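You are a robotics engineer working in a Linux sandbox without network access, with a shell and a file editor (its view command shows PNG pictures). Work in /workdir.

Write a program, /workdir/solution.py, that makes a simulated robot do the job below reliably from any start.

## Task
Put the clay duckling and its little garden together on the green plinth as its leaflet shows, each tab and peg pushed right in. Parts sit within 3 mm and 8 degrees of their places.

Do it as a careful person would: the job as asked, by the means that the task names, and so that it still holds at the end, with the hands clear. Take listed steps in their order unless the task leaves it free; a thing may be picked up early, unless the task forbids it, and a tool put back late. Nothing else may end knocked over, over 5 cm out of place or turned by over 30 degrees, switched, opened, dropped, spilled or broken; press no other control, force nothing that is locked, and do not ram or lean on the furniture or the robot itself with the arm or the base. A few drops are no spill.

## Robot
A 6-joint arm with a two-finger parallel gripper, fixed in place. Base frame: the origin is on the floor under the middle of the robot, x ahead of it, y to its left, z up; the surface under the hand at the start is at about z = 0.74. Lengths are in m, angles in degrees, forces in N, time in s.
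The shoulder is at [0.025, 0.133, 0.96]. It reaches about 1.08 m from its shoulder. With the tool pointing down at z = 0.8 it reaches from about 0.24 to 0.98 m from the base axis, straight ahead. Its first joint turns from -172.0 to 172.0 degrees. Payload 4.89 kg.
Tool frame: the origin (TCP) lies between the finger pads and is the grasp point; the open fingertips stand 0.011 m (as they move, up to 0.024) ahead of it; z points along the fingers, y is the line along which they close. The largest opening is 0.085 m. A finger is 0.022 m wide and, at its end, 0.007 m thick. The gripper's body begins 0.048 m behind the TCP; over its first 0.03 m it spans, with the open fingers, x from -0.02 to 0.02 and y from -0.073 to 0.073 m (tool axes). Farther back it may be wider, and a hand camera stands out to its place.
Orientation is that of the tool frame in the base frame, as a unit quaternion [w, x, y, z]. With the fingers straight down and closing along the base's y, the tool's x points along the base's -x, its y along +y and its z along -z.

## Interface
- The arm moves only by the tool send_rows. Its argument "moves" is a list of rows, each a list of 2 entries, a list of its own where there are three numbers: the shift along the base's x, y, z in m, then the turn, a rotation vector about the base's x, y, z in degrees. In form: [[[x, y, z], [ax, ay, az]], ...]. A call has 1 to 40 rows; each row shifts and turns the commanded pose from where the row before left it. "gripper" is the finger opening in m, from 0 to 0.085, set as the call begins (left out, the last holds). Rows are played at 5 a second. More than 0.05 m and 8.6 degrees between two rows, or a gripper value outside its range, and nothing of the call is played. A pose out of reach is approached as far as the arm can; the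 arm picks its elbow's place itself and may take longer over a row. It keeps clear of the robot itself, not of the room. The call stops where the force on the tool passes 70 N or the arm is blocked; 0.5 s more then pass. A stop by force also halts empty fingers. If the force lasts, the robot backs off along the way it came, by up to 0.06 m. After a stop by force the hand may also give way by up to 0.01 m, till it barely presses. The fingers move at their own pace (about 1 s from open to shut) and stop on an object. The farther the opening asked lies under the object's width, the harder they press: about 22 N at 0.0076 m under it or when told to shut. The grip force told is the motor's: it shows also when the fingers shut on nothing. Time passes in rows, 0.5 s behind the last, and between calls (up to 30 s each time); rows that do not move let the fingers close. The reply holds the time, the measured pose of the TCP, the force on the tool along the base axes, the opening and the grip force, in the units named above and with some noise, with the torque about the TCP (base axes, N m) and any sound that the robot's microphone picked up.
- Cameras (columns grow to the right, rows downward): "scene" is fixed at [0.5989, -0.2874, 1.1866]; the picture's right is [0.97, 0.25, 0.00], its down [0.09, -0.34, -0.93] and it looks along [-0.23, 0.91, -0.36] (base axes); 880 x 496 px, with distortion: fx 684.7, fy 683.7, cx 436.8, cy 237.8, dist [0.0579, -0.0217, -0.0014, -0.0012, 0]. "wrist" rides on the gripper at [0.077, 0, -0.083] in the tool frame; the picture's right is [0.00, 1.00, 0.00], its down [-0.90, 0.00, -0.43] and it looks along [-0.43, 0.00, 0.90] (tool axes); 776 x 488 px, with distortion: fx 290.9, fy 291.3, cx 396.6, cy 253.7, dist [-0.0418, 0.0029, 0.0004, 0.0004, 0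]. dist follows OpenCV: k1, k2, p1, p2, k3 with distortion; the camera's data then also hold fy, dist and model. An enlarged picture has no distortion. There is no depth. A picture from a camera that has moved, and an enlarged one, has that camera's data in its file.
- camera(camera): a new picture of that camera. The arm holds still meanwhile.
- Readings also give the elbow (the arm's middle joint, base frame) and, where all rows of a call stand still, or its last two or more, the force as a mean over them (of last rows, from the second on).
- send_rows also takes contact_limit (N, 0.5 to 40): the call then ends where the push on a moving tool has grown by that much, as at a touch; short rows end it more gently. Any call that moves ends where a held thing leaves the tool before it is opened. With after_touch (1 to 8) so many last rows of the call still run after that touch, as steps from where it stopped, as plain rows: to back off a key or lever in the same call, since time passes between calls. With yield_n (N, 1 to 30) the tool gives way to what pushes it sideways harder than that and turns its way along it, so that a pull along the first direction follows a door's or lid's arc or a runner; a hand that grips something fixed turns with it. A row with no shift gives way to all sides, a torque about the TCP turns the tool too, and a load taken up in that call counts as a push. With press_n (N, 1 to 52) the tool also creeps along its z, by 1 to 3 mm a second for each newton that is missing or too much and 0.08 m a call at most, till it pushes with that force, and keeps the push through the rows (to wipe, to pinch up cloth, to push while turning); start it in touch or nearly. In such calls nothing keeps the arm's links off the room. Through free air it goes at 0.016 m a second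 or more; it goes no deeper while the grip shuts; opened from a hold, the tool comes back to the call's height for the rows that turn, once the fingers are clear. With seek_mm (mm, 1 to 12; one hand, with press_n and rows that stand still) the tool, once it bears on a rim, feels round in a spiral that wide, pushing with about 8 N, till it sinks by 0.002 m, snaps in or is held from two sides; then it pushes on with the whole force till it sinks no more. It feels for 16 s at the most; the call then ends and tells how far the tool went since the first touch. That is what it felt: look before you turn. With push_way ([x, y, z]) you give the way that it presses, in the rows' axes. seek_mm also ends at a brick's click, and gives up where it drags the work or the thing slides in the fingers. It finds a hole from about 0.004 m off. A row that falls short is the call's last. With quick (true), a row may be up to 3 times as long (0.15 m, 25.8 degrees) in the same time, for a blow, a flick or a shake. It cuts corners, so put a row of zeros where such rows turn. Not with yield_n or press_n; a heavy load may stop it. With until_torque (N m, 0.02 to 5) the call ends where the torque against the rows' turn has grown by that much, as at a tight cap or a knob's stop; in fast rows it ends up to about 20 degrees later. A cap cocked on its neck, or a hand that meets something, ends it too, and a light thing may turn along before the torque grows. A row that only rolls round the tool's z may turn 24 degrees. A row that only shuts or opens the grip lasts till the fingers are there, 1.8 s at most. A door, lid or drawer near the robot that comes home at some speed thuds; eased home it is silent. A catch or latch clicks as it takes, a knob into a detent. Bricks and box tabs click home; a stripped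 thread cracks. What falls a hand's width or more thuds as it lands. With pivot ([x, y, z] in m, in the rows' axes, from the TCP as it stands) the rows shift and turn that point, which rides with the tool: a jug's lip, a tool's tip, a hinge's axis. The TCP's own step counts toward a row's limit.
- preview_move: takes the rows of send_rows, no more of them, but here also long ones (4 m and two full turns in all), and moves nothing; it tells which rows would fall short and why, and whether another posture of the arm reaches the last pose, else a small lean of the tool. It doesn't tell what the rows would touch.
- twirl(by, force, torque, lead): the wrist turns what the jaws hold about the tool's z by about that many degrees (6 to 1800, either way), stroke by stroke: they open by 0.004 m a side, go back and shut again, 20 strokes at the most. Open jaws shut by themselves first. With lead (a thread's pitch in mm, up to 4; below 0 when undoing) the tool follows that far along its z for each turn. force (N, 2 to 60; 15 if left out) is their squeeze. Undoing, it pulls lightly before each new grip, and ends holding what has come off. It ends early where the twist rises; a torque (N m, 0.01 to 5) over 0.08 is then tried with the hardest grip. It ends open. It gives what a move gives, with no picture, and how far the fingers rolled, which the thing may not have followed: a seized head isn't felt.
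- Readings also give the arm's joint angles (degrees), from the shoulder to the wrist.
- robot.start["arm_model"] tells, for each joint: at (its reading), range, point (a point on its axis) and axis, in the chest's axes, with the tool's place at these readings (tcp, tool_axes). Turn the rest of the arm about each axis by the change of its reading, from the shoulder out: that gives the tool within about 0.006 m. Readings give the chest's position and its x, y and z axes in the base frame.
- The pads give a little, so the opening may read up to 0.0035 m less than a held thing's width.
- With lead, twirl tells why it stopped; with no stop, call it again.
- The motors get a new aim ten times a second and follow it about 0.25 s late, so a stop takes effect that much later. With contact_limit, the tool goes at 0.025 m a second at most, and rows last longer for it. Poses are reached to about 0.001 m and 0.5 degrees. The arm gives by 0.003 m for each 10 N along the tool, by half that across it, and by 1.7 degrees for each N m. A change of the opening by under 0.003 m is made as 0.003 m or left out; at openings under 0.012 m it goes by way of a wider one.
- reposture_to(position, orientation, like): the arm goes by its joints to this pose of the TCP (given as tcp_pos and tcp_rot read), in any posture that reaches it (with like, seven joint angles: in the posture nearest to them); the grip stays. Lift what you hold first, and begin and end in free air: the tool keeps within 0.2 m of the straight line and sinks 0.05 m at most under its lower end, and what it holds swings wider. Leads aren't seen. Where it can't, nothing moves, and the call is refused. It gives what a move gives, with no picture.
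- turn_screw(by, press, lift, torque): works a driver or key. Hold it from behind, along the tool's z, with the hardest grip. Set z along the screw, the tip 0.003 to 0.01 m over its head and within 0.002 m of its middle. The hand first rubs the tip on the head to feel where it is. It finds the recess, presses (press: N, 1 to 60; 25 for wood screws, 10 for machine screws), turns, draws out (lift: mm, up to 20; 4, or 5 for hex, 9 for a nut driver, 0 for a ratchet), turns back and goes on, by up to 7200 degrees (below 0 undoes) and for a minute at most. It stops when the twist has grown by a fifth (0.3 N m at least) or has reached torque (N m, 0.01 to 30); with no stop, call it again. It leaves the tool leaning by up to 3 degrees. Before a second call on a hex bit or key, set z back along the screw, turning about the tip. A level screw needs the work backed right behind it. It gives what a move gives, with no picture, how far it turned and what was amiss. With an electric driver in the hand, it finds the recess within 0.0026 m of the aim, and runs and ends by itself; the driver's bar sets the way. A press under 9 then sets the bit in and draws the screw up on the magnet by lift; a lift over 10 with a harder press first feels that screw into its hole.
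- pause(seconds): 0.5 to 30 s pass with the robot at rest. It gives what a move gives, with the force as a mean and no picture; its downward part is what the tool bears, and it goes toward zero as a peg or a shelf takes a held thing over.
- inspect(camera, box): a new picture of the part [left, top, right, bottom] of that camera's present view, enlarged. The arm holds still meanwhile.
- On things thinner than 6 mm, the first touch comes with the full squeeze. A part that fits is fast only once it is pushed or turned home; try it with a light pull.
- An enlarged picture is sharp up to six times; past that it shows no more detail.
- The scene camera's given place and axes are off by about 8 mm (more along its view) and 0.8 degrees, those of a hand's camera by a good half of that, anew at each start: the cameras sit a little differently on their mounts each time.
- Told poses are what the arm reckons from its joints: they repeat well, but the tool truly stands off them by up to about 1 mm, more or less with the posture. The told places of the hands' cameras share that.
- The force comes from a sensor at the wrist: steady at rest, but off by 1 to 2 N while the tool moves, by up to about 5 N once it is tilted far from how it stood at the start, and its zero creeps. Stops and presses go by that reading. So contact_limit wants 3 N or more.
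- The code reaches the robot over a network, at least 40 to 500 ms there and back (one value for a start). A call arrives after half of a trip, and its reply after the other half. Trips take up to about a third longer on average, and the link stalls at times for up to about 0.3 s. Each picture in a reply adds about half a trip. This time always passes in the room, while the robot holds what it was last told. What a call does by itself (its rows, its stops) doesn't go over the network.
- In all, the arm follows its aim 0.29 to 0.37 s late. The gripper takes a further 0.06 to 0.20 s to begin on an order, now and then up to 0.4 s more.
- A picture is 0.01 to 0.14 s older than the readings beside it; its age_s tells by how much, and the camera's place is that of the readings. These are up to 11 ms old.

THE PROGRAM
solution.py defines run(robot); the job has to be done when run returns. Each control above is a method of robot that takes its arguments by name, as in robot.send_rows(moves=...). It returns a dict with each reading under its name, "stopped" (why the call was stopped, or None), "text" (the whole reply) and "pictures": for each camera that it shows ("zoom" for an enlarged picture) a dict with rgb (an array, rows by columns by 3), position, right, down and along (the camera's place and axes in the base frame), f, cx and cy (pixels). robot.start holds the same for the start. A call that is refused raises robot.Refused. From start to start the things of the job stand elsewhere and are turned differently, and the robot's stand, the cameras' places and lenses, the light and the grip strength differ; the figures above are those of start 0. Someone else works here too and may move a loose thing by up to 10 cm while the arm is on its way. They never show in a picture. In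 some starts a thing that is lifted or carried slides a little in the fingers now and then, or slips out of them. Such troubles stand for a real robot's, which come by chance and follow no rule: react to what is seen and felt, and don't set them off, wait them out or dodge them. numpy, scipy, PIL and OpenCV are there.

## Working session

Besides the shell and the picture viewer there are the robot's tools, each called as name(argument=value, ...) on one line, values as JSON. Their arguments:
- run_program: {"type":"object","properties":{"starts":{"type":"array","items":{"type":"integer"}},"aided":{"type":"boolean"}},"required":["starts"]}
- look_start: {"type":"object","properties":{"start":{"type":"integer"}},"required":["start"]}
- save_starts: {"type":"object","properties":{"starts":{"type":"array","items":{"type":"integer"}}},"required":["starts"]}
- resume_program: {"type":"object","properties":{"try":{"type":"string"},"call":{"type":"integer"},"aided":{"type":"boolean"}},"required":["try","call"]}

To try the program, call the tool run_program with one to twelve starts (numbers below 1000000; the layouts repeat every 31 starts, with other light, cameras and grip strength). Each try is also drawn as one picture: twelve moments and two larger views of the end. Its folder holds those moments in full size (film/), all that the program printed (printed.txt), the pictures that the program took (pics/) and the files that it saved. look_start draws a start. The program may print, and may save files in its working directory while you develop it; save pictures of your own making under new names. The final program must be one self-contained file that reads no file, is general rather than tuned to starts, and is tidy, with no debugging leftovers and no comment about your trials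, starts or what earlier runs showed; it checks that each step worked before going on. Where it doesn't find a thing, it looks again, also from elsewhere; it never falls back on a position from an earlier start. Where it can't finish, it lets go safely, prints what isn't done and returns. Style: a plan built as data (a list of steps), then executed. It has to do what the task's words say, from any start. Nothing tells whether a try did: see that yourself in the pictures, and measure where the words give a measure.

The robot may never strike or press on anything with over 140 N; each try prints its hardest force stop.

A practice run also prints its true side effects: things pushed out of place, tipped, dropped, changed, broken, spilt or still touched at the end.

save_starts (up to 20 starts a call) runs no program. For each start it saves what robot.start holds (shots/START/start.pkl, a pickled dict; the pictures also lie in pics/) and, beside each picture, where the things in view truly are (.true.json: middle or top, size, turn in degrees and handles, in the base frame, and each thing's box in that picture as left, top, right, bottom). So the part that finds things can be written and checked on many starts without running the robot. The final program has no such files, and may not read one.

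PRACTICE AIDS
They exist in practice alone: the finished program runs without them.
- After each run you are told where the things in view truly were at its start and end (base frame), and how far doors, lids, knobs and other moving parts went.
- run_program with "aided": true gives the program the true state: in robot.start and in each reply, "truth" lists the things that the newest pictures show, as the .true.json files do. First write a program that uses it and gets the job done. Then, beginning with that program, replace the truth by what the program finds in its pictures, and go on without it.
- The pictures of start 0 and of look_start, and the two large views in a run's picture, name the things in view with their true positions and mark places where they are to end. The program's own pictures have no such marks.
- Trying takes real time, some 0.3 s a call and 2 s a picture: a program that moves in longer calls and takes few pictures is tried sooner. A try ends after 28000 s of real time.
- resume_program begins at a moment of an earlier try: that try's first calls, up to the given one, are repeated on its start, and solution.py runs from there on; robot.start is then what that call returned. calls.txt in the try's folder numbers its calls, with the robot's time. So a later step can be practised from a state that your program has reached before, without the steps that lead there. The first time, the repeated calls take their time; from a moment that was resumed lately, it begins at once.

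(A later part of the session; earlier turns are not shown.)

```bash
cd /workdir && cat src/h_arm.py src/i_shop.py
```

```text
# ---------------------------------------------------------------- moving the arm

class Setback(Exception):
    """Something didn't go as planned; the step is begun anew."""


def straight(A, B, stride):
    """The poses along a straight line from A to B, without A."""
    turning = rotvec(B[:3, :3] @ A[:3, :3].T)
    count = int(max(np.linalg.norm((B - A)[:3, 3]) / stride, np.degrees(np.linalg.norm(turning)) / 7.5) + 0.999)
    return [pose(Rotation.from_rotvec(turning * t).as_matrix() @ A[:3, :3], (A + t * (B - A))[:3, 3])
            for t in np.linspace(0, 1, max(count, 1) + 1)[1:]]


def swung(A, B):
    """The poses from A to B, without A, with all joints turning evenly."""
    ends = joints_for(np.array([A, B]))
    fine = posture(np.linspace(*ends, 60))[0]
    turning = Rotation.from_matrix(fine[1:, :3, :3] @ fine[:-1, :3, :3].swapaxes(1, 2)).magnitude()
    effort = np.maximum(np.linalg.norm(np.diff(fine[:, :3, 3], axis=0), axis=1) / 0.04, np.degrees(turning) / 7.8)
    shares = np.interp(np.linspace(0, effort.sum(), int(effort.sum()) + 2), np.r_[0, np.cumsum(effort)],
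                       np.linspace(0, 1, 60))
    return list(posture(ends[0] + np.outer(shares, ends[1] - ends[0]))[0][1:-1]) + [B]


def route(A, B, obstacles, hub, opening, held=None):
    """A path from A to B that keeps clear of the obstacles: up and toward the hub, across, and down."""
    def via(T, height, pull):
        at = T[:3, 3] + pull * (hub - T[:3, 3]) * [1, 1, 0]
        return pose(T[:3, :3], [at[0], at[1], max(at[2], obstacles.level + height)])

    ends = obstacles.gap(np.array([A, B]), opening, held=held)
    best, choice = -6 * MM, None
    options = sorted(itertools.product((0.11, 0.15, 0.19, 0.24, 0.31), (0, 0.15, 0.4, 0.9), (0, 0.15, 0.4, 0.9)),
                     key=lambda o: o[0] + 0.2 * (o[1] + o[2]))
    for height, pull_out, pull_in in options:
        first, second = via(A, height, pull_out), via(B, height, pull_in)
        if spare_range(joints_for(np.array([first, second]))).min() <= 0:
            continue
        path = straight(A, first, 0.025) + swung(first, second) + [second] + straight(second, B, 0.025)
        poses = np.array([A] + path)
        poses = np.array([T for a, b in zip(poses, poses[1:]) for T in straight(a, b, 0.014)])
        from_ends = cdist(poses[:, :3, 3], [A[:3, 3], B[:3, 3]])
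        needed = np.minimum(14 * MM, (ends + 0.1 * from_ends).min(1) - 1.5 * MM)
        gaps = obstacles.gap(poses, opening, held=held)
        low = (poses[:, 2, 3] < obstacles.level + 0.085) & (from_ends.min(1) > 0.09)
        spare = (gaps - needed).min() - 4 * MM * low.any()
        if spare >= 0:
            return path
        if spare > best and gaps.min() > min(ends.min() - MM, 2 * MM):
            best, choice = spare, path
    return choice


class Arm:
    """Plays paths on the robot.  The aim is the pose last commanded, the pose the one last read,
    and the tare the force that was read in free air.
    """

    def __init__(self, robot):
        self.robot = robot
        self.read(robot.start)
        self.aim, self.tare = self.pose, self.force

    def read(self, reply):
        self.pose = pose(Rotation.from_quat(np.roll(reply['tcp_rot'], -1)).as_matrix(), reply['tcp_pos'])
        self.force = np.array(reply.get('mean force', reply['force']))
        self.opening, self.stopped = reply['opening'], reply['stopped']

    def play(self, path, touching=False, **options):
        """Follows the poses and comes to rest; tells whether nothing stopped it."""
        path = [self.aim] + list(path) + [path[-1]] * 2
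        rows = [[(b - a)[:3, 3].tolist(), np.degrees(rotvec(b[:3, :3] @ a[:3, :3].T)).tolist()]
                for a, b in zip(path, path[1:])]
        for k in range(0, len(rows), 40):
            self.read(self.robot.send_rows(moves=rows[k:k + 40], **options))
            if self.stopped:
                self.aim = self.pose
                return False
        error = self.pose @ inv(path[-1])
        self.aim = path[-1]
        if not touching:
            self.aim = pose(Rotation.from_rotvec(0.3 * rotvec(error)).as_matrix() @ self.aim[:3, :3],
                            (0.7 * self.aim + 0.3 * self.pose)[:3, 3])
        return True

    def line(self, T, stride=0.02, **options):
        return self.play(straight(self.aim, T, stride), **options)

    def grip(self, opening):
        self.read(self.robot.send_rows(moves=[[[0, 0, 0], [0, 0, 0]]], gripper=float(np.clip(opening, 0, 0.085))))


# ---------------------------------------------------------------- the workplace as the robot knows it

def gaze(target, directions, distance, rights):
    """Tool poses whose camera sees the target from those directions, a little above the fingers."""
    own = frames(Y, LENS[:3, :3] @ [0, -0.18, 1], LENS[:3, 3])
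    return frames(rights, -directions, target + directions * distance) @ inv(own)


class Workplace:
    """Keeps track of where everything is, moves the arm through it and looks at it."""
    SURVEY = [(0.26, -0.17), (0.26, 0.09), (0.02, 0.09), (-0.21, 0.11), (-0.21, -0.16), (0.02, -0.17)]

    def __init__(self, robot):
        self.robot, self.arm = robot, Arm(robot)
        self.mounts, self.gains = {'wrist': np.eye(4), 'scene': np.eye(4)}, {'wrist': 1.0, 'scene': 1.0}
        self.scene_pose = View(robot.start['pictures']['scene']).told
        self.mat = self.leaflet = self.plinth = self.held = self.hold = None
        self.blocks, self.built, self.loose = [], [], []

    # ------------------------------------------------------------ moving

    def obstacles(self, but=()):
        boxes = [(self.mat.pose, *corners) for corners in FURNITURE]
        balls = [rim(*box, 0.015) for box in [(T, [low[0], low[1], 0], high * [0.6, 1, 1]) for T, low, high in boxes[2:4]]]
        if self.plinth is None:
            boxes += [(self.mat.pose, np.array([-1, -0.35, -1]), np.array([1, 1, 0.13])),
                      (self.mat.pose, np.array([-0.25, 0.2, -1]), np.array([1, 1, 0.28]))]
            return Obstacles(TABLE, boxes, balls)
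        sheet = (self.leaflet.pose, np.array([-0.212, -0.003, -0.01]), np.array([0.212, 0.12, 0.303]))
        slabs = [(t.pose, t.part.shape.corners[0].min(0), t.part.shape.corners[0].max(0) - BRUSH * Z)
                 for t in [self.plinth, *self.blocks]]
        post = np.array([[x, 10, z, 4.6] for x in (-2.2, 2.2) for z in range(24, POST_TOP - 1, 5)]) * MM
        balls += [rim(sheet[0] @ turn(X, 90), [-0.212, -0.01, -0.1], [0.212, 0.303, 0.003], 0.012)]
        balls += [rim(*slab, 0.006) for slab in slabs] + [moved(post, self.plinth.pose)]
        balls += [moved(t.part.beads + [0, 0, 0, 0 if t.near else MM], t.pose)
                  for t in self.built + self.loose if t not in but]
        return Obstacles(TABLE - BRUSH, boxes + [sheet] + slabs, balls)

    def held_beads(self):
        return None if self.held is None else moved(self.held.part.beads, self.hold)

    def go(self, T, opening=None):
        """Takes the tool to a pose by a free path, with the fingers set on the way."""
        widest = max(self.arm.opening, opening or 0)
        hub = apply(self.mat.pose, np.array([0.08, -0.28, 0]))
        path = route(self.arm.aim, T, self.obstacles(), hub, widest, self.held_beads())
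        if path is None:
            raise Setback('no free path')
        if not self.arm.play(path, **({} if opening is None else {'gripper': opening})):
            raise Setback(f'the arm was stopped: {self.arm.stopped}')

    # ------------------------------------------------------------ looking

    def hand(self):
        opening = self.arm.opening
        pieces = [*corners(hand_boxes(opening - 1.5 * MM, fingertip(opening) + MM)) / MM,
                  prism((80, 80, -330), (80, 80, -95))]
        return Thing(Part('hand', 'dark', [('dark', piece) for piece in pieces]), self.arm.pose)

    def picture(self, camera, point=None, half=None):
        """A new view; given a point, enlarged to show half a picture's height (m) round it."""
        start = self.robot.start['pictures'][camera]
        size = np.array(start['rgb'].shape[1::-1])
        low, high = np.zeros(2), size
        if point is not None:
            told = self.arm.pose @ LENS if camera == 'wrist' else self.scene_pose
            local = apply(inv(told @ self.mounts[camera]), point)
            extent = np.clip(half / local[2] * start['f'] * size / size[1], size / 14, size / 2)
            middle = np.clip(local[:2] / local[2] * start['f'] + [start['cx'], start['cy']], extent, size - extent)
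            low, high = middle - extent, middle + extent
        box = np.clip([low, high], 0, size).round(1).ravel().tolist()
        picture = self.robot.inspect(camera=camera, box=box)['pictures']['zoom']
        view = View(picture, self.mounts[camera], self.gains[camera], (0.3 if camera == 'wrist' else 0.8) * MM)
        view.hand = self.hand()
        if self.held is not None:
            self.held.pose = self.arm.pose @ self.hold
        self.screen([view])
        return view

    def screen(self, views):
        """Tells the views what may hide things, and which of their pixels show open ground."""
        fixed = [t for t in [self.leaflet, self.plinth, *self.blocks, self.held] if t is not None]
        for view in views:
            view.screens = [view.hand, *fixed, *self.built, *self.loose]
            if self.leaflet is not None:
                pixels = np.stack(np.meshgrid(*[np.arange(1.5, n, 4) for n in view.size]), -1)
                floor = view.on_level(pixels, TABLE).reshape(-1, 3)
                free = box_gap(apply(inv(self.mat.pose), floor), *WORK_AREA) < 0
                for thing in [view.hand, self.leaflet, *self.built, *self.loose]:
                    free[free] = ~thing.hides(view.eye, floor[free])
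                free = cv2.erode(free.reshape(pixels.shape[:2]).astype(np.uint8), np.ones((3, 3)))
                view.ground = cv2.resize(free, tuple(view.size), interpolation=cv2.INTER_NEAREST) > 0

    def view_from_near(self, target, distance, half=None, tilt=20, others=(), but=None, turned=False):
        """Goes where the hand's camera sees the target well and unlike the other views, and takes a picture."""
        tilts, azimuths, rolls = np.reshape(np.meshgrid([1, 12, 24, 36, 48], range(0, 360, 24), range(0, 360, 24)), (3, -1))
        directions = heading(azimuths) * np.sin(np.radians(tilts))[:, None] + np.outer(np.cos(np.radians(tilts)), Z)
        T = gaze(target, directions, distance, heading(rolls))
        q = joints_for(T)
        gap = self.obstacles().gap(T, 0.085, held=self.held_beads())
        cost = abs(tilts - tilt) / 40 + np.nan_to_num(abs(q - joints_for(self.arm.aim)).max(1)) / 200
        cost += np.where((gap > 12 * MM) & (spare_range(q) > 4), 0, 100) + np.maximum(1 - spare_range(q) / 15, 0)
        for view in others:
            cost += 2.5 * np.maximum(1 - np.degrees(np.arccos(directions @ unit(view.eye - target) * 0.999)) / 48, 0)
            cost += turned * np.maximum(T[:, :3, 1] @ view.pose[:3, 0], 0) * 3
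        if self.plinth is not None:
            ring = target + 12 * MM * np.vstack([heading(np.arange(0, 360, 60)), 0 * Z])
            for direction in np.unique(directions, axis=0):
                eye = target + distance * direction
                behind = ring - np.outer((ring[:, 2] - TABLE) / direction[2], direction) + 8 * MM * (ring - target) / 0.012
                bad = self.leaflet.hides(eye, behind) | (box_gap(apply(inv(self.mat.pose), behind), *WORK_AREA) > 0)
                hidden = np.any([t.hides(eye, ring) for t in [self.leaflet, self.plinth, *self.blocks, *self.built,
                                                             *self.loose] if t is not but], axis=0)
                cost[(directions == direction).all(1)] += 2 * hidden.mean() + 1.5 * bad.mean()
        if cost.min() >= 100:
            raise Setback('no place to look from')
        self.go(T[cost.argmin()], None if self.held else 0.085)
        return self.picture('wrist', None if half is None else target, half)

    def find_mat(self):
        """Finds the mat from where the arm stands, then again from above it."""
        def seen_in(views, cell):
            mat = locate(MAT, views, np.zeros(3), 1.3, cell)
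            if mat.score > 0.12:
                self.mat = Thing(MAT, mat.pose @ turn(Z, 180 * (mat.pose[:3, 1] @ mat.pose[:3, 3] < 0)))
            return mat.score > 0.12

        for _ in range(4):
            if seen_in([self.picture('scene'), self.picture('wrist')], 8 * MM):
                above = [self.view_from_near(apply(self.mat.pose, np.array([0.05, -0.05, 0])), 0.44, tilt=0)]
                self.balance('wrist', above)
                if seen_in(above, 6 * MM):
                    return fit([self.mat], [UPRIGHT], above, (20, 12, 8, 5, 3))
            else:
                at = self.arm.aim[:3, 3]
                self.arm.line(shift(0.04 * Z - 0.15 * at * [1, 1, 0]) @ turn(Z, 20, at) @ self.arm.aim)
        raise Setback('the mat is not to be seen')

    def balance(self, camera, views):
        """Sets a camera's colours by the bare wood in front of the mat."""
        wood = apply(self.mat.pose, np.array([[x, y, 0] for x in np.arange(-0.28, 0.5, 0.02) for y in (-0.2, -0.26, -0.32)]))
        samples = np.vstack([view.colours(view.project(wood)[None])[0][view.shows(view.project(wood))] for view in views])
        samples = samples[likeness(hue_of(samples), PAINT_NAMES.index('wood')) > 0.3]
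        if len(samples) > 20:
            gain = np.float32([147, 111, 73]) / np.median(samples / samples.sum(1)[:, None], 0) / np.median(samples.sum(1))
            self.gains[camera] *= gain
            for view in views:
                view.rgb *= gain

    def find_fixtures(self, views):
        """Finds the mat, the leaflet, the blocks and the plinth."""
        fit([self.mat], [UPRIGHT], views, (30, 20, 10, 5, 3, 2))
        guesses = [Thing(LEAFLET, self.mat.pose @ shift([x, 0.165, 0]) @ LEAN) for x in np.arange(-0.02, 0.24, 0.03)]
        for guess in guesses:
            fit([guess], [(30, 2, 2)], views[:4], (20, 14, 9, 5, 3))
        self.leaflet = max(guesses, key=lambda guess: guess.score)
        self.screen(views)
        blocks = [locate(block, views, self.mat.middle - 0.1 * self.mat.pose[:3, 0], 0.36, 4 * MM) for block in BLOCKS]
        self.blocks = blocks
        plinth = locate(PLINTH, views, self.mat.middle, 0.4, 4 * MM)
        guesses = [Thing(PLINTH, plinth.pose @ turn(Z, a)) for a in (0, 180)]
        for guess in blocks + guesses:
            fit([guess], [UPRIGHT], views, (8, 5, 3, 2, 1.5))
        plinth = max(guesses, key=lambda guess: guess.score)
        if plinth.score < 0.3:
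            raise Setback('the plinth is not to be seen')
        self.move_plinth(plinth)
        self.screen(views)

    def move_plinth(self, found):
        for thing in self.built:
            thing.pose = found.pose @ inv(self.plinth.pose) @ thing.pose
        self.plinth = self.plinth or found
        self.plinth.pose, self.plinth.score = found.pose, found.score

    def calibrate(self, views):
        """Corrects the mounts of both cameras against the plinth and the other fixtures."""
        near = []
        for _ in range(4):
            near.append(self.view_from_near(self.plinth.middle - 0.03 * Z, 0.3, 0.1, 30, near, self.plinth, True))
        fixtures = [self.plinth, self.mat, *self.blocks]
        fit(fixtures, [(10, 0.1, 2)] * len(fixtures), views + near, (10, 7, 5, 3, 2, 1.5, 1, 0.8), mount=(6, 0.6, 0.6))
        self.mounts['wrist'] = near[0].mount
        scene = [self.picture('scene')]
        self.balance('scene', scene)
        fit([self.mat], [STILL], scene, (45, 35, 25, 18, 12, 8), mount=(10, 0.8, 0.8))
        self.mounts['scene'] = scene[0].mount
        scene.append(self.picture('scene', self.plinth.middle, 0.1))
        fit(fixtures, [STILL] * len(fixtures), scene, (10, 7, 5, 3, 2, 1.5, 1), mount=(8, 0.5, 0.5))
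        self.mounts['scene'] = scene[0].mount

    def survey(self, shifted=0.0):
        """Looks over the whole table from above and notes everything on it anew."""
        first = self.plinth is None
        if first:
            self.find_mat()
        self.loose = []
        views = [self.view_from_near(apply(self.mat.pose, np.array([x + shifted, y - shifted, 0])), 0.36, tilt=0)
                 for x, y in self.SURVEY]
        if first:
            self.balance('wrist', views)
        self.find_fixtures(views)
        if first:
            self.take_stock(views, self.mat.middle, 1.0, 2)
            self.calibrate(views)
            self.loose = []
        self.take_stock(views, self.mat.middle, 1.0, 4)

    def take_stock(self, views, centre, radius, tries):
        """Finds and lists the loose parts within a radius of a point; those that the views can't show stay as noted."""
        def showing(point):
            usable = [v for v in views if v.shows(v.project(point), 12) and not v.screened(point[None])[0]]
            return sorted(usable, key=lambda v: np.linalg.norm((v.eye - point)[:2]))[:3]

        def landing(view, pixel):
            low, high = (view.on_level(pixel, TABLE + height) for height in (14 * MM, 33 * MM))
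            return high if any(t.hides(view.eye, low[None])[0] for t in [self.plinth, *self.blocks]) else low

        def add(paint, point, guesses=()):
            seen = showing(point)
            thing = identify(paint, seen, point, tries, guesses) if seen else None
            if thing is None:
                return
            thing.near = len(seen) > 1 and max(pixel_size(v, point) for v in seen) < 0.5 * MM
            if thing.score > (0.3 if thing.near else 0.2) and not any(
                    other.part.shape.depth(apply(inv(other.pose), thing.middle[None]))[0] < 0
                    for other in self.loose + self.built):
                found.append(thing)
                self.loose.append(thing)
                self.screen(views)

        former, found = [t for t in self.loose if np.linalg.norm((t.middle - centre)[:2]) < radius], []
        self.loose = [t for t in self.loose if t not in former]
        self.screen(views)
        for thing in sorted(former, key=lambda t: -t.part.shape.radius):
            if len(showing(thing.middle)) < 2:
                self.loose.append(thing)
                self.screen(views)
            else:
                add(thing.part.paint, thing.middle, [thing])
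        for paint in dict.fromkeys(part.paint for part in sorted(LOOSE_PARTS, key=lambda p: -p.shape.radius)):
            tried = []
            while True:
                spots = [(area * pixel_size(view, point) ** 2 * view.rays(at)[2] ** 2, point) for view in views
                         for at, area in blots(view, paint) for point in [landing(view, at)]
                         if np.linalg.norm((point - centre)[:2]) < radius
                         and all(np.linalg.norm(point - other) > 8 * MM for other in tried)]
                if not spots:
                    break
                tried.append(max(spots, key=lambda spot: spot[0])[1])
                add(paint, tried[-1])
        return found

    def look_closely(self, thing):
        views = []
        for _ in range(2):
            views.append(self.view_from_near(thing.middle, 0.21, 0.075, 24, views, thing))
        return self.take_stock(views, thing.middle, 0.06, 6)

    def find(self, part):
        """A loose part of that kind, freshly seen from near.  If it isn't where it was, the table is searched again."""
        for shifted in (None, 0.0, 0.04, -0.04):
            if shifted is not None:
                self.survey(shifted)
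            suspects = [t for t in self.loose if t.part is part or (shifted is not None and t.part.paint == part.paint)]
            for suspect in sorted(suspects, key=lambda t: (t.part is not part, -t.score)):
                found = [t for t in self.look_closely(suspect) if t.part is part and t.score > 0.42]
                if found:
                    return min(found, key=lambda t: np.linalg.norm(t.middle - suspect.middle))
        raise Setback(f'no {part.name} is to be seen')
```

```bash
cd /workdir && cat src/j_grasp.py src/k_build.py
```

```text
# ---------------------------------------------------------------- choosing a grip

# The tool's pose in the part's frame, the width gripped, how much wider the fingers come, the part's goal.
Grasp = namedtuple('Grasp', 'pose width slack goal cost')
PAD, STANDOFF, HOVER = 11 * MM, 35 * MM, 7 * MM
LETTING_GO = 4.5 * MM


def short_of(value, enough, scale):
    return (np.maximum(enough - value, 0) / scale) ** 2


def pinches(thing):
    """Tool poses in the part's frame that pinch it across level lines or its own axes; their widths and costs."""
    points = thing.part.grip
    axes = np.vstack([heading(np.arange(0, 360, 7.5)) @ thing.pose[:3, :3], X, -X, Y, -Y])
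    reach = axes @ points.T
    weights = [np.exp((side - side.max(1)[:, None]) / (0.3 * MM)) for side in (-reach, reach)]
    contacts = np.stack([w @ points / w.sum(1)[:, None] for w in weights], 1)
    skew = np.degrees(np.arccos(np.clip((unit(contacts[:, 1] - contacts[:, 0]) * axes).sum(1), -1, 1)))
    down = -thing.pose[2, :3]
    usable = np.flatnonzero((skew < 20) & (abs(axes @ down) < 0.8))
    k, lean, across, deep = map(np.ravel, np.meshgrid(usable, np.radians(np.arange(-67.5, 68, 7.5)),
                                                      np.array([-7.6, -6.4, -4, 0, 4, 6.4, 7.6]) * MM,
                                                      np.array([3.2, 4.3, 6, 10]) * MM))
    y, width, middle = axes[k], np.ptp(reach, axis=1)[k], contacts[k].mean(1)
    level = unit(np.cross(y, down))
    z = np.cos(lean)[:, None] * np.cross(level, y) + np.sin(lean)[:, None] * level
    G = frames(y, z, middle - z * (fingertip(width) - deep)[:, None] - np.cross(y, z) * across[:, None])
    touch = (contacts[k] - G[:, None, :3, 3]) @ G[:, :3, :3]
    margins = np.array([fingertip(width)[:, None] - touch[..., 2], PAD - abs(touch[..., 0])]).min(2)
    cost = short_of(margins, 6 * MM, 1.8 * MM).sum(0) + (skew[k] / 12) ** 2 + 10 * abs(across)
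    firm = margins.min(0) > 2 * MM
    return G[firm], width[firm], cost[firm]


def awkwardness(T):
    """The cost of tool poses for their lean and for joints near their ends."""
    spare = spare_range(joints_for(T))
    return np.where(spare > 3, 1.2 * (1 + T[:, 2, 2]) + short_of(spare, 15, 8), np.inf)


def tightness(gap):
    return np.where(gap > 0.4 * MM, short_of(gap, 3.5 * MM, 2 * MM), np.inf)


def picks(thing, obstacles):
    """The pinches that can take the thing from where it lies: poses, widths, slacks and costs."""
    G, width, cost = pinches(thing)
    T = thing.pose @ G
    cost = cost + np.maximum(awkwardness(T), awkwardness(T @ shift(-STANDOFF * Z)))
    tight = np.full((2, len(T)), np.inf)
    slacks = np.array([4.5, 9]) * MM
    own = Obstacles(0, [], [moved(np.pad(thing.part.spots[0][:150], ((0, 0), (0, 1))), thing.pose)])
    rows = np.flatnonzero(cost < np.inf)
    for k, slack in enumerate(slacks):
        tight[k, rows] = tightness(obstacles.gap(T[rows], width[rows], slack, STANDOFF)) + 0.7 * (k == 0)
        rows = rows[tight[k, rows] < np.inf]
    cost = cost + tight.min(0)
    rows = np.flatnonzero(cost < np.inf)
    rows = rows[own.gap(T[rows], width[rows], 0, STANDOFF) > -0.8 * MM]
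    return G[rows], width[rows], slacks[tight.argmin(0)[rows]], cost[rows]


def best_grasp(picked, goals, surcharges, depth, obstacles, allowance=0.0):
    """The cheapest of the picks for putting the part at one of the goals, coming from so far out along its z."""
    G, width, slack, cost = picked
    best, surcharges = Grasp(None, 0, 0, None, np.inf), np.broadcast_to(surcharges, len(goals))
    kinds = np.unique(goals[:, 2].round(5), axis=0, return_inverse=True)[1]
    for alike in sorted((np.flatnonzero(kinds == k) for k in set(kinds)), key=lambda j: surcharges[j].min()):
        if not len(G) or surcharges[alike].min() + cost.min() > best.cost:
            break
        low = tightness(hand_bottom(goals[alike[0]] @ G, width, LETTING_GO) - obstacles.level + allowance)
        usable = np.flatnonzero(cost + low + surcharges[alike].min() < best.cost)
        bounds = np.array([(cost + low)[usable] + surcharges[j] + awkwardness(goals[j] @ G[usable]) for j in alike])
        order = np.argsort(bounds, axis=None)[:min((bounds < best.cost).sum(), 40000)]
        for start in range(0, len(order), 400):
            j, k = np.unravel_index(order[start:start + 400], bounds.shape)
            total, j, k = bounds[j, k], alike[j], usable[k]
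            if total[0] + 0.1 > best.cost:
                break
            total += tightness(obstacles.gap(goals[j] @ G[k], width[k], LETTING_GO, STANDOFF) + allowance) - low[k]
            free = total < np.inf
            before = (goals[j] @ shift((depth + HOVER) * Z) @ G[k])[free]
            total[free] += tightness(obstacles.gap(before, width[k][free]) + allowance - 1.5 * MM) + 0.2 * awkwardness(before)
            if total.min() < best.cost:
                j, k = j[total.argmin()], k[total.argmin()]
                best = Grasp(G[k], width[k], slack[k], goals[j], total.min())
    return None if best.pose is None else best


# ---------------------------------------------------------------- handling the parts

def lying(part, attitude, spot):
    """The part's pose in that attitude, with its middle over a spot and its lowest point on the table."""
    T = pose(attitude[:3, :3])
    middle = apply(T, part.shape.middle)
    return shift([spot[0] - middle[0], spot[1] - middle[1], TABLE - apply(T, part.shape.points)[:, 2].min()]) @ T


class Builder(Workplace):
    """Carries out steps: finds the part, takes it, grips it anew if need be, sets it in and checks its seat."""
    ATTEMPTS = 6
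    PIVOTS = [np.eye(4)] + [turn(Y, a) for a in (-30, -14, 14, 30)] + [turn(a, b) for a in (X, Z) for b in (-14, 14)]

    def __init__(self, robot):
        super().__init__(robot)
        self.width = self.lay_up = None

    def host(self, step):
        return next(t for t in [self.plinth, *self.built] if t.part is step.host)

    def goals(self, step):
        return self.host(step).pose @ step.seat @ step.part.turns

    def seat_error(self, step, thing):
        """How far the part stands out of its seat, how far beside it (m), and by what angle it is turned."""
        seat = self.goals(step)[0]
        x, y, z = apply(inv(seat), thing.pose[:3, 3])
        return z, np.hypot(x, y), step.part.turn_between(thing.pose, seat)

    # ------------------------------------------------------------ planning

    def clearings(self, thing):
        """The three roomiest spots on the table."""
        grid = np.array([[x, y, 0] for x in np.arange(-0.16, 0.29, 0.04) for y in np.arange(-0.3, 0.01, 0.04)])
        spots = apply(self.mat.pose, grid)
        balls = self.obstacles([thing]).balls
        room = (cdist(spots[:, :2], balls[:, :2]) - balls[:, 3]).min(1)
        room[np.any([t.part.shape.depth(apply(inv(t.pose), spots + MM * Z)) < 0 for t in [self.plinth, *self.blocks]], 0)] = 0
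        merit, chosen = np.minimum(room, 0.13) - 0.1 * np.linalg.norm(grid - [0.08, -0.16, 0], axis=1), []
        for _ in range(3):
            chosen.append(spots[merit.argmax()])
            merit[np.linalg.norm(spots - chosen[-1], axis=1) < 0.06] -= 0.03
        return chosen

    def onward_costs(self, step, laid, obstacles):
        """For poses of the step's part on the table that differ only in place and heading: the cost of going on."""
        picked = [picks(Thing(step.part, T), obstacles) for T in laid[:24:6]]
        grasp = best_grasp([*map(np.concatenate, zip(*picked))], self.goals(step), 0, step.depth, obstacles)
        if grasp is None:
            return np.full(len(laid), 40.0)
        T = laid @ grasp.pose
        gap = obstacles.gap(T, grasp.width, grasp.slack, STANDOFF)
        costs = awkwardness(T) + awkwardness(T @ shift(-STANDOFF * Z)) + tightness(gap)
        return np.minimum(grasp.cost + costs - min(costs.min(), 40), 40)

    def stages(self, thing, up, step):
        """Poses for laying down a part that lay with that side up, and what each costs from there on."""
        part, obstacles, spots = thing.part, self.obstacles([thing]), self.clearings(thing)
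        rests = [min(part.turns[:, :3, :3] @ rest, key=lambda r: angle(r, up)) for rest in part.rests]
        goals, costs = [], []
        for rest in [up] + [rest for rest in rests if angle(rest, up) > 8 and part is step.part]:
            laid = np.array([lying(part, turn(Z, yaw) @ align(rest, Z), spot) for spot in spots for yaw in range(0, 360, 15)])
            onward = self.onward_costs(step, laid, obstacles) if part is step.part else np.zeros(len(laid))
            for short in [0] + [a for a in (15, 30, 45, 60) if a < angle(rest, up) - 30]:
                tipped = turn(np.cross(up, rest), short) if short else np.eye(4)
                poses = np.array([lying(part, T @ tipped, apply(T, part.shape.middle)) for T in laid])
                for drop in (0, 3, 8):
                    goals.append(shift(drop * MM * Z) @ poses)
                    costs.append(onward + drop / 2 + short / 4 + 1.5 * (rest is not up))
        return np.concatenate(goals), np.concatenate(costs)

    def choose(self, thing, step):
        """What to take next and how: the part for its seat, or for laying it more handily, or a part in its way."""
        obstacles = self.obstacles([thing])
        picked = picks(thing, obstacles)
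        options = [best_grasp(picked, self.goals(step), 0, step.depth, obstacles)] if thing.part is step.part else []
        if len(picked[0]) and not any(grasp and grasp.cost < 3.5 for grasp in options):
            options.append(best_grasp(picked, *self.stages(thing, thing.pose[2, :3], step), 0, obstacles))
        return min(filter(None, options), key=lambda grasp: grasp.cost, default=None)

    def as_held(self, goals, surcharges, depth):
        """The best of the goals for the part as it sits in the hand."""
        held = np.array([inv(self.hold)]), np.array([self.width]), np.zeros(1), np.zeros(1)
        return best_grasp(held, goals, surcharges, depth, self.obstacles(), allowance=MM)

    # ------------------------------------------------------------ taking and laying down

    def feel(self, direction, way, limit, stride=1.5 * MM):
        """Moves in short steps, yielding sideways, till the push reaches the limit (N); tells how far it went."""
        start, gone = self.arm.pose[:3, 3], 0
        for _ in range(int(3 * way / stride) + 6):
            force = self.arm.force - self.arm.tare
            push, gone = -force @ direction, (self.arm.pose[:3, 3] - start) @ direction
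            side = force + push * direction
            if gone > way - 0.2 * MM or (push > limit and np.linalg.norm(side) < 0.3 * push):
                break
            ahead = min(stride, way - gone, max(limit + 2 - push, 0) * 0.3 * MM * stride / (1.5 * MM))
            ahead *= np.linalg.norm(side) < 3
            if not self.arm.line(shift(ahead * direction + 0.12 * MM * side) @ self.arm.aim, touching=True):
                raise Setback(f'the arm was stopped: {self.arm.stopped}')
        return gone

    def draw_back(self):
        self.arm.line(self.arm.aim @ shift(-STANDOFF * Z), 0.008)

    def take(self, thing, grasp, way_out):
        """Grips the part where a last look shows it, lifts it and sees how it sits in the hand."""
        T, noted = thing.pose @ grasp.pose, thing.middle
        self.go(T @ shift(-STANDOFF * Z), grasp.width + grasp.slack)
        fit([thing], [(1, 2, 3)], [self.picture('wrist', noted, 0.045)], (3, 2, 1.5, 1, 0.7))
        if thing.score < 0.3 or np.linalg.norm(thing.middle - noted) > 3 * MM:
            raise Setback(f'the {thing.part.name} has been moved')
        T = shift((thing.middle - noted) * [1, 1, 0]) @ T
        self.arm.tare = self.arm.force
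        self.arm.line(T @ shift(-1.5 * MM * Z), 0.004, contact_limit=4)
        if np.linalg.norm((self.arm.pose - T)[:3, 3]) > 4 * MM:
            self.draw_back()
            raise Setback(f'the fingers met something beside the {thing.part.name}')
        self.arm.line(T, touching=True)
        spare = hand_bottom(T[None], np.array([grasp.width]), grasp.slack)[0] - TABLE
        if spare < 2 * MM:
            self.feel(-Z, spare + 2.5 * MM, 1.2, MM)
            borne = (self.arm.force - self.arm.tare)[2]
            self.arm.line(shift((max(spare, 0) + 0.3 * MM * borne) * Z) @ self.arm.aim, touching=True)
        self.arm.grip(0)
        if not -6 * MM < self.arm.opening - grasp.width < 3 * MM:
            self.arm.grip(grasp.width + grasp.slack)
            self.draw_back()
            raise Setback(f'the fingers missed the {thing.part.name}')
        self.loose.remove(thing)
        self.held, self.hold, self.lay_up = thing, inv(self.arm.pose) @ thing.pose, thing.pose[2, :3]
        self.width = max(grasp.width, self.arm.opening)
        lifts = [shift(way) @ self.arm.aim for way in way_out or (0.03 * Z, -STANDOFF * T[:3, 2])]
        gaps = self.obstacles().gap(np.array(lifts), self.width, held=self.held_beads())
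        if not self.arm.line(lifts[np.minimum(gaps, 6 * MM).argmax()], 0.006):
            raise Setback(f'the arm was stopped: {self.arm.stopped}')
        self.see_hold([self.picture('wrist', apply(self.arm.pose @ self.hold, thing.part.shape.middle), 0.045)])

    def see_hold(self, views):
        """Finds the held part in the views, even if it has turned or slid in the fingers."""
        held, trials = self.held, []
        for pivot in self.PIVOTS:
            held.pose = self.arm.pose @ pivot @ self.hold
            fit([held], [(2, 10, 10)], views, (4, 3, 2, 1.5, 1, 0.7))
            trials.append((held.evidence * (1 if trials else 1.08), held.score, held.pose))
        _, held.score, held.pose = max(trials, key=lambda trial: trial[0])
        self.hold = inv(self.arm.pose) @ held.pose

    def let_go(self):
        """Opens the fingers a little and draws them back; gives the part."""
        thing, self.held = self.held, None
        thing.pose = self.arm.pose @ self.hold
        self.arm.grip(self.width + LETTING_GO)
        self.draw_back()
        return thing

    def lay_down(self, step):
        """Lays the held part on a free spot, in the way that suits the step best."""
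        grasp = self.as_held(*self.stages(self.held, self.lay_up, step), 0)
        if grasp is None:
            raise Setback(f'no place to lay the {self.held.part.name}')
        T = grasp.goal @ grasp.pose
        self.go(shift(0.025 * Z) @ T)
        self.arm.tare = self.arm.force
        self.arm.line(shift(3 * MM * Z) @ T, 0.004, contact_limit=4)
        self.feel(-Z, (self.arm.pose - T)[2, 3] + 0.5 * MM, 1.0)
        self.loose.append(self.let_go())

    # ------------------------------------------------------------ setting in

    def sight(self, point):
        """Views of a point on the model from both cameras, with the plinth's pose brought up to date."""
        views = [self.picture('wrist', point, 0.06), self.picture('scene', point, 0.09)]
        found = Thing(PLINTH, self.plinth.pose)
        for view in views:
            view.screens.remove(self.plinth)
        fit([found], [(1.5, 0.05, 1)], views, (4, 3, 2, 1.2, 0.8))
        if found.score < 0.3:
            self.plinth.score = 0
            raise Setback('the plinth has been moved')
        self.move_plinth(found)
        self.screen(views)
        return views

    def compare(self, thing, step, views):
        """Fits a part and its host together."""
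        host = self.host(step)
        fit([thing, host], [(1.5, 6, 6), (0.5, 0.05, 0.3) if host is self.plinth else (1, 0.5, 3)], views,
            (2, 1.5, 1, 0.7, 0.6))

    def aim(self, step, distance):
        """The tool's pose that holds the part so far before its hole."""
        goal = min(self.goals(step), key=lambda goal: turn_between(goal, self.arm.pose @ self.hold))
        if step.part.round:
            attitude = self.arm.pose @ self.hold
            goal = pose((align(attitude[:3, 2], goal[:3, 2]) @ attitude)[:3, :3], goal[:3, 3])
        return goal @ shift((step.depth + distance) * Z) @ inv(self.hold)

    def set_in(self, step, grasp):
        """Lines the held part up with its hole by sight and feels it in, down to its seat."""
        self.go(grasp.goal @ shift((step.depth + 0.022) * Z) @ grasp.pose)
        for distance in (5 * MM, 2 * MM):
            views = self.sight(apply(self.arm.pose @ self.hold, np.zeros(3)))
            self.see_hold(views)
            self.compare(self.held, step, views)
            self.hold = inv(self.arm.pose) @ self.held.pose
            if self.as_held(self.goals(step), 0, step.depth) is None:
                raise Setback(f'the {step.part.name} has turned in the fingers')
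            self.arm.line(self.aim(step, distance), 0.004, contact_limit=4)
        self.arm.tare = self.arm.force
        inward = -self.goals(step)[0][:3, 2]
        way = step.depth + 2 * MM
        gone = self.feel(inward, min(way, 0.012), 7)
        if way > 0.02 and gone > 0.011:
            gone += self.feel(inward, way - gone - 3 * MM, 7, 5 * MM)
        if gone > min(way, 0.012) - 2 * MM:
            gone += self.feel(inward, way - gone + 3 * MM, 8)
        if gone < way - 2.5 * MM:
            self.arm.line(shift(-(gone + 0.01) * inward) @ self.arm.aim, 0.004)
            raise Setback(f'the {step.part.name} does not go in')

    def seated(self, step, thing):
        out, beside, turned = self.seat_error(step, thing)
        return thing.score > 0.3 and out < 2 * MM and beside < 2.2 * MM and turned < 7

    def attempt(self, step):
        """Does one move toward the step's end; tells whether the part now sits."""
        if self.held is None:
            thing = self.find(step.part)
            if self.seated(step, thing):
                self.loose.remove(thing)
                self.built.append(thing)
                return True
            out, beside, _ = self.seat_error(step, thing)
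            stuck = out < step.depth and beside < 4 * MM
            grasp = self.choose(thing, step)
            if grasp is None:
                raise Setback(f'the {thing.part.name} cannot be gripped')
            self.take(thing, grasp, [(step.depth - out + 0.015) * self.goals(step)[0][:3, 2]] if stuck else [])
        grasp = self.as_held(self.goals(step), 0, step.depth) if self.held.part is step.part else None
        if grasp is None:
            self.lay_down(step)
            return False
        self.set_in(step, grasp)
        thing = self.let_go()
        self.loose.append(thing)
        self.compare(thing, step, self.sight(thing.middle))
        if not self.seated(step, thing):
            raise Setback(f'the {step.part.name} does not sit right')
        self.loose.remove(thing)
        self.built.append(thing)
        return True

    def carry_out(self, step):
        for _ in range(self.ATTEMPTS):
            try:
                if self.attempt(step):
                    return
            except Setback as setback:
                print(f'{step.name}: {setback}')
                self.recover(step)
        raise Setback(f'the {step.name} could not be set in')

    def recover(self, step):
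        """Takes note of a part that has left the fingers and of a plinth that has been moved."""
        self.arm.play([self.arm.aim] * 3)
        if self.held is not None and self.arm.opening < 4 * MM:
            self.held = None
            self.arm.line(shift(0.03 * Z) @ self.arm.aim)
            self.survey()
        elif self.plinth.score == 0:
            if self.held is not None:
                self.lay_down(step)
            self.survey()
```

```bash
cd /workdir && cat dev/main.py dev/harness.py dev/build.py dev/rr.py dev/show.py dev/lg.py dev/ed.py; cat /tmp/q.py; cat /tmp/q2.py; ls runs; df -h /workdir | tail -1; free -m
```

```text
# ---- dev: logging wrappers, checkpoints, resume (config in /workdir/dev/cfg.py)
import os as _os
CFG = {}
exec(open('/workdir/dev/cfg.py').read(), CFG)
_P = {p.name: p for p in LOOSE_PARTS + BLOCKS + [PLINTH, MAT, LEAFLET]}
def dump(w):
    d = lambda t: None if t is None else (t.part.name, t.pose, t.score, t.near)
    s = {k: d(getattr(w, k)) for k in ('mat', 'leaflet', 'plinth', 'held')}
    s.update({k: [d(t) for t in getattr(w, k)] for k in ('blocks', 'built', 'loose')})
    s['plain'] = copy.deepcopy({k: v for k, v in vars(w).items() if k not in s and k not in ('robot', 'arm')})
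    s['arm'] = {k: v for k, v in vars(w.arm).items() if k != 'robot'}
    return s
def undump(w, s):
    def mk(d):
        if d is None: return None
        t = Thing(_P[d[0]], d[1]); t.score, t.near = d[2:]; return t
    for k in ('mat', 'leaflet', 'plinth', 'held'): setattr(w, k, mk(s[k]))
    for k in ('blocks', 'built', 'loose'): setattr(w, k, [mk(d) for d in s[k]])
    vars(w).update(s['plain']); vars(w.arm).update(s['arm'])
def vs_truth(w, t):
    c = [x for x in (w.robot.truth or []) if np.linalg.norm(t.middle - x['centre']) < .03 and t.part.name in x['name'] and not (t.part.name == 'hat' and 'bobble' in x['name'])]
    s = f"{t.part.name} s{t.score:.2f} t{angle(t.pose[:3, 2], Z):.1f} y{bearing(t.pose[:3, 0]):.1f}"
    if c:
        x = min(c, key=lambda x: np.linalg.norm(t.middle - x['centre'])); s += f" [e{((t.middle - x['centre']) * 1000).round(1)} t{x['tilt']} y{x['yaw']}]"
    return s
def wrap(cls, name, after=None, before=None):
    if not hasattr(cls, name): return
    f = getattr(cls, name)
    def g(self, *a, **k):
        t0 = _time.process_time(); b = before(self, *a, **k) if before else None
        r = f(self, *a, **k)
        if after:
            m = after(self, r, b, *a, **k)
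            if m: say(f"#{self.robot.n} t{self.robot.t:.0f} {name} ({_time.process_time() - t0:.1f}s) {m}")
        return r
    setattr(cls, name, g)
def _ck(w, step, *a):
    w.robot.put('state', step.name, (w.robot.n, dump(w))); say(f"#{w.robot.n} t{w.robot.t:.0f} == attempt {step.name}")
def _hd(A, B):
    d = inv(A[0]) @ B if False else B @ inv(A)
    return f"d{(B[:3, 3] - A[:3, 3]) * 1000} r{np.degrees(rotvec(d))}"
wrap(Builder, 'attempt', before=_ck)
wrap(Builder, 'survey', lambda w, r, b, *a: '; '.join(vs_truth(w, t) for t in [w.plinth] + w.loose))
wrap(Builder, 'look_closely', lambda w, r, b, *a: '; '.join(vs_truth(w, t) for t in r) or 'nothing')
wrap(Builder, 'choose', lambda w, g, b, t, *a: 'None' if g is None else f"cost {g.cost:.1f} w{g.width * 1000:.1f} lean {angle((t.pose @ g.pose)[:3, 2], -Z):.0f}>{angle((g.goal @ g.pose)[:3, 2], -Z):.0f} goal z{g.goal[2, 3]:.3f} t{angle(g.goal[:3, 2], Z):.0f}")
wrap(Builder, 'as_held', lambda w, g, b, *a: 'None' if g is None else f"cost {g.cost:.1f}")
wrap(Builder, 'take', lambda w, r, b, *a: f"opening {w.arm.opening * 1000:.1f}")
wrap(Builder, 'see_hold', lambda w, r, b, *a, **k: vs_truth(w, w.held) + ' ' + _hd(b, w.hold), lambda w, *a, **k: w.hold)
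wrap(Builder, 'sight', lambda w, r, b, *a, **k: vs_truth(w, w.plinth) + ' ' + _hd(b, w.plinth.pose), lambda w, *a, **k: w.plinth.pose)
wrap(Builder, 'compare', lambda w, r, b, t, st, *a: vs_truth(w, t) + ' | ' + vs_truth(w, w.host(st)) + ' err %.1f %.1f %.1f' % tuple(np.array(w.seat_error(st, t)) * [1000, 1000, 1]) + f" sd{np.sqrt(np.diag(t.doubt))[:3] * 1000}")
wrap(Builder, 'lay_down', lambda w, r, b, *a: vs_truth(w, w.loose[-1]))
def _f0(w, d, *a, **k): w.arm.trace = (d, w.arm.pose[:3, 3], [])
def _f1(w, r, b, *a, **k):
    tr = w.arm.trace[2]; w.arm.trace = None; return f"gone {r * 1000:.1f}/{a[1] * 1000:.1f}: " + ' '.join(tr)
wrap(Builder, 'feel', _f1, _f0)
def _play(a, r, b, *x, **k):
    tr = getattr(a, 'trace', None)
    if tr:
        f = a.force - a.tare; p = -f @ tr[0]; tr[2].append(f"{(a.pose[:3, 3] - tr[1]) @ tr[0] * 1000:.1f}:{p:.1f}/{np.linalg.norm(f + p * tr[0]):.1f}")
    if not r: return f'STOPPED {a.stopped}'
wrap(Arm, 'play', _play)
def print(*a): say('PRINT', *a)

def run(robot):
    r = Rec(robot); steps = PLAN
    if CFG.get('resume'):
        d, n = CFG['resume']
        with open(f'/workdir/runs/{d}/rec.pkl', 'rb') as f:
            while True:
                x = _pk.load(f)
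                if x[0] == 'start': r.start = x[2]; r.put(*x)
                if x[0] == 'state' and x[2][0] == n: break
        w = Builder(r); undump(w, x[2][1]); r.n = n; steps = PLAN[[s.name for s in PLAN].index(x[1]):]
    try:
        if not CFG.get('resume'):
            w = Builder(r); w.survey()
        for step in steps:
            if step.name in CFG.get('skip', ()): continue
            try: w.carry_out(step)
            except Setback as e:
                say('GAVE UP', step.name, e)
                if step.part in (BODY, HEAD, HAT): raise
                if w.held is not None: w.lay_down(step)
            if step.name == CFG.get('last'): break
        if CFG.get('then'): exec(CFG['then'], dict(globals(), w=w, r=r))
        say('END ok')
    except Exception:
        say(_tb.format_exc())
    say('wall', r.wall, 'cpu', _time.process_time(), 'rss', __import__('resource').getrusage(0).ru_maxrss // 1000)
    r.put('state', 'end', (r.n, dump(w)))


# ================================================================ development harness (not part of the final program)
import pickle as _pk, builtins as _b, traceback as _tb, time as _time
_log = open('log.txt', 'w', buffering=1)
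def say(*a): _b.print(*a, file=_log)
np.set_printoptions(precision=2, suppress=True, linewidth=200)
class Rec:
    def __init__(s, robot):
        s.r, s.f, s.n, s.t, s.truth = robot, open('rec.pkl', 'wb'), 0, 0, robot.start.get('truth')
        s.wall = {}
        s.start, s.Refused = robot.start, robot.Refused
        s.put('start', {}, dict(robot.start))
    def put(s, *x): _pk.dump(x, s.f); s.f.flush()
    def __getattr__(s, name):
        def call(**k):
            t0 = _time.time(); r = getattr(s.r, name)(**k); s.wall[name] = s.wall.get(name, 0) + _time.time() - t0; s.n += 1; s.t = r.get('t', s.t); s.truth = r.get('truth', s.truth); s.put(name, k, dict(r)); return r
        return call
def state(w):
    d = lambda t: None if t is None else (t.part.name, t.pose, t.score)
    return dict(mat=d(w.mat), leaflet=d(w.leaflet), plinth=d(w.plinth), held=d(w.held), blocks=[d(t) for t in w.blocks], built=[d(t) for t in w.built],
                loose=[d(t) for t in w.loose], mounts=dict(w.mounts), gains=copy.deepcopy(w.gains), tool=w.arm.pose, opening=w.arm.opening)
import sys,glob,os
# build.py [extra files...] : concatenates src/*.py (up to the given prefix with -u X) and extras into solution.py
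a=sys.argv[1:]; upto='~'
if a and a[0]=='-u': upto=a[1]+'~'; a=a[2:]
fs=[f for f in sorted(glob.glob('/workdir/src/*.py')) if os.path.basename(f)<upto]+a
open('/workdir/solution.py','w').write(''.join(open(f).read() for f in fs))
# offline access to a recorded run: R=Run('012_start0'); w=R.at(n) builder with the state of the last checkpoint <= n, arm as at call n; R.view(w,n)
import sys,time,json; sys.path.insert(0,'/workdir/dev')
from tools import *
import mock
g=loadall(); globals().update(g); np.set_printoptions(precision=2,suppress=True,linewidth=200)
_m=open('/workdir/dev/main.py').read(); exec(_m[_m.index('_P = '):_m.index('def vs_truth')])
class Run:
    def __init__(s,d,pics=True):
        s.calls={}; s.states=[]; n=0; first=True
        for r in records(d):
            if r[0]=='start': s.start=r[2]; continue
            if r[0]=='state':
                s.states.append((r[2][0],r[1],r[2][1]))
                if first: n=r[2][0]
                continue
            n+=1; first=False
            if not pics: r[2].pop('pictures',None)
            s.calls[n]=r
    def at(s,n):
        m=mock.Mock(0); m.start=s.start; w=Builder(m); undump(w,([x for x in s.states if x[0]<=n] or s.states[:1])[-1][2]); s.arm(w,n); return w
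    def arm(s,w,n):
        k=[k for k in s.calls if k<=n and 'tcp_pos' in s.calls[k][2]]
        if k: w.arm.read(s.calls[max(k)][2]); w.arm.aim=w.arm.pose
    def view(s,w,n):
        s.arm(w,n); cam=s.calls[n][1]['camera']; keep=w.robot.__dict__.get('inspect'); w.robot.inspect=lambda **k:s.calls[n][2]
        return w.picture(cam)
    def truth(s,n): return s.calls[n][2].get('truth')
# show.py RUN a b : calls a..b of a run, pictures to /tmp/a.png
import sys; sys.path.insert(0,'/workdir/dev')
from tools import *
import numpy as np,cv2
d,a,b=sys.argv[1],int(sys.argv[2]),int(sys.argv[3]); n=0; ims=[]; first=True
for r in records(d):
    if r[0]=='state' and first and isinstance(r[2],tuple): n=r[2][0]
    if r[0] in('start','state'): continue
    n+=1; first=False
    if a<=n<=b:
        x=r[2]
        if r[0]=='inspect':
            im=np.ascontiguousarray(x['pictures']['zoom']['rgb'][:,:,::-1]); im=((im/255)**.7*255).astype(np.uint8); cv2.putText(im,str(n),(5,25),0,.9,(0,255,255),2); ims.append(im)
        elif '-q' not in sys.argv:
            m=np.array(r[1]['moves']); print(n,x['t'],len(m),(m[:,0].sum(0)*1000).round(1),{k:v for k,v in r[1].items() if k!='moves'},'pos',x['tcp_pos'],'F',x.get('mean force',x['force']),'T',x['wrist_torque'],'op',x['opening'],x['finger_force'],x['stopped'] or '',[l for l in x['text'].split('\n') if 'sound' in l or 'hear' in l] or '')
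if ims: montage(ims,'/tmp/a.png',2 if len(ims)<5 else 3,(776,488) if len(ims)<5 else (620,390))
# lg.py RUN[,RUN] step-regex [line-regex] [width] [max attempts]
import sys,re
w=int(sys.argv[4]) if len(sys.argv)>4 else 210; mx=int(sys.argv[5]) if len(sys.argv)>5 else 99
for d in sys.argv[1].split(','):
    on=False; k=0; print('-----',d)
    for l in open(f'/workdir/runs/{d}/log.txt'):
        if '== attempt' in l:
            on=bool(re.search(sys.argv[2],l.split('attempt')[1])); k+=on
        if on and k<=mx and re.search(sys.argv[3] if len(sys.argv)>3 and sys.argv[3] else r'^(?!.*(as_held|sight))',l):
            l=re.sub(r' \(\d+\.\ds\)| t\d+(?= )| sd\[.*|; the commanded.*','',l.rstrip()); l=re.sub(r'\s+',' ',l).replace('[ ','[').replace(' ]',']'); print(l[:w])
def sub(p,*pairs):
    p=p if p.startswith('/') else '/workdir/src/'+p; s=open(p).read()
    for a,b in zip(pairs[::2],pairs[1::2]):
        assert s.count(a)==1,(p,a,s.count(a)); s=s.replace(a,b)
    open(p,'w').write(s)
def between(p,a,b,new):
    p=p if p.startswith('/') else '/workdir/src/'+p; s=open(p).read(); i=s.index(a); j=s.index(b,i+1) if b else len(s)
    open(p,'w').write(s[:i]+new+s[j:])
import sys; sys.path.insert(0,'/workdir/dev')
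from rr import *
def desc(x,G):
    if G is None: return None
    return f"cost {G.cost:.1f} lean {angle((x.pose@G.pose)[:3,2],-Z):.0f}>{angle((G.goal@G.pose)[:3,2],-Z):.0f} goal t{angle(G.goal[:3,2],Z):.0f} low {(lowest(Thing(x.part,G.goal))-TABLE)*1000:.0f} spare {(hand_bottom((x.pose@G.pose)[None],np.array([G.width]),G.slack)[0]-TABLE)*1000:.1f} y{G.pose[:3,1]}"
if __name__=='__main__':
  for d,n in (('012_start0',26),('012_start9',26)):
    w=Run(d,False).at(n)
    for t in w.loose: t.near=True
    for st in PLAN:
        c=[t for t in w.loose if t.part is st.part and t.score>.3]; x=c[0]; t0=time.time(); G=w.choose(x,st)
        print(st.name,round(angle(x.pose[:3,2],Z)),desc(x,G),round(time.time()-t0,1),flush=True); w.loose.remove(x)
        if st.part is FOOT:
            for up in FOOT.rests:
                y=Thing(FOOT,lying(FOOT,turn(Z,100)@align(up,Z),w.clearings(x)[0])); t0=time.time(); print('    ',up,desc(y,w.choose(y,st)),round(time.time()-t0,1))
        b=Thing(st.part,w.goals(st)[0]); b.near=True; w.built.append(b)
import sys; sys.path.insert(0,'/workdir/dev')
from rr import *
import re
name=sys.argv[1]
for d in sys.argv[2].split(','):
    R=Run(d); ks=sorted(R.calls)
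    for n in ks:
        c=R.calls[n]
        if c[0]=='send_rows' and c[1].get('gripper')==0:
            w=R.at(n-1); st=[x for x in R.states if x[0]<=n][-1][1]
            if name not in st: continue
            part=[s for s in PLAN if s.name==st][0].part
            pics=[k for k in ks if k<n and R.calls[k][0]=='inspect'][-3:]
            w.loose=[t for t in w.loose if t.part is not part]
            vs=[R.view(w,k) for k in pics]; R.arm(w,n-1); T=w.arm.pose
            for v in vs: v.screens=[v.hand]; v.ground=np.ones(v.rgb.shape[:2],bool)
            t=identify(part.paint,vs,T[:3,3]*[1,1,0]+[0,0,.747],4)
            G=inv(t.pose)@T; up=t.pose[2,:3].copy(); y=G[:3,1]
            if up[1]<0 and len(part.turns)==2: S=turn(Z,180); G=S@G; up=S[:3,:3]@up; y=G[:3,1]
            r=part.grip@y; cs=np.array([part.grip[r.argmin()],part.grip[r.argmax()]]); l=apply(inv(G),cs)*1000; wd=np.ptp(r)
            nxt=[R.calls[k][2] for k in ks if k>=n and R.calls[k][0]=='send_rows'][:4]
            print(d[4:],n,t.part.name,f's{t.score:.2f}',up,f'low{(lowest(t)-TABLE)*1000:.1f}','y',y*np.sign(y[0]),f'lean{angle(T[:3,2],-Z):.0f} w{wd*1000:.1f} deep',(fingertip(wd)*1000-l[:,2]).round(1),'side',l[:,0].round(1),'op',[round(x['opening']*1000,1) for x in nxt],'F',np.round(np.array(nxt[0]['force'])-w.arm.force,1))
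002_start1
003_start0
004_start0
005_start0
006_start0
007_start0
008_start0
009_start0
009_start1
009_start12
009_start2
009_start6
009_start9
010_start0
010_start12
010_start3
010_start9
011_start0
011_start9
012_start0
012_start9
013_start0
013_start1
013_start12
013_start3
013_start5
013_start9
014_start1
014_start9
/dev/vda        252G  4.9G   77G   7% /
               total        used        free      shared  buff/cache   available
Mem:            3984         351        3363          13         500        3633
Swap:              0           0           0
```

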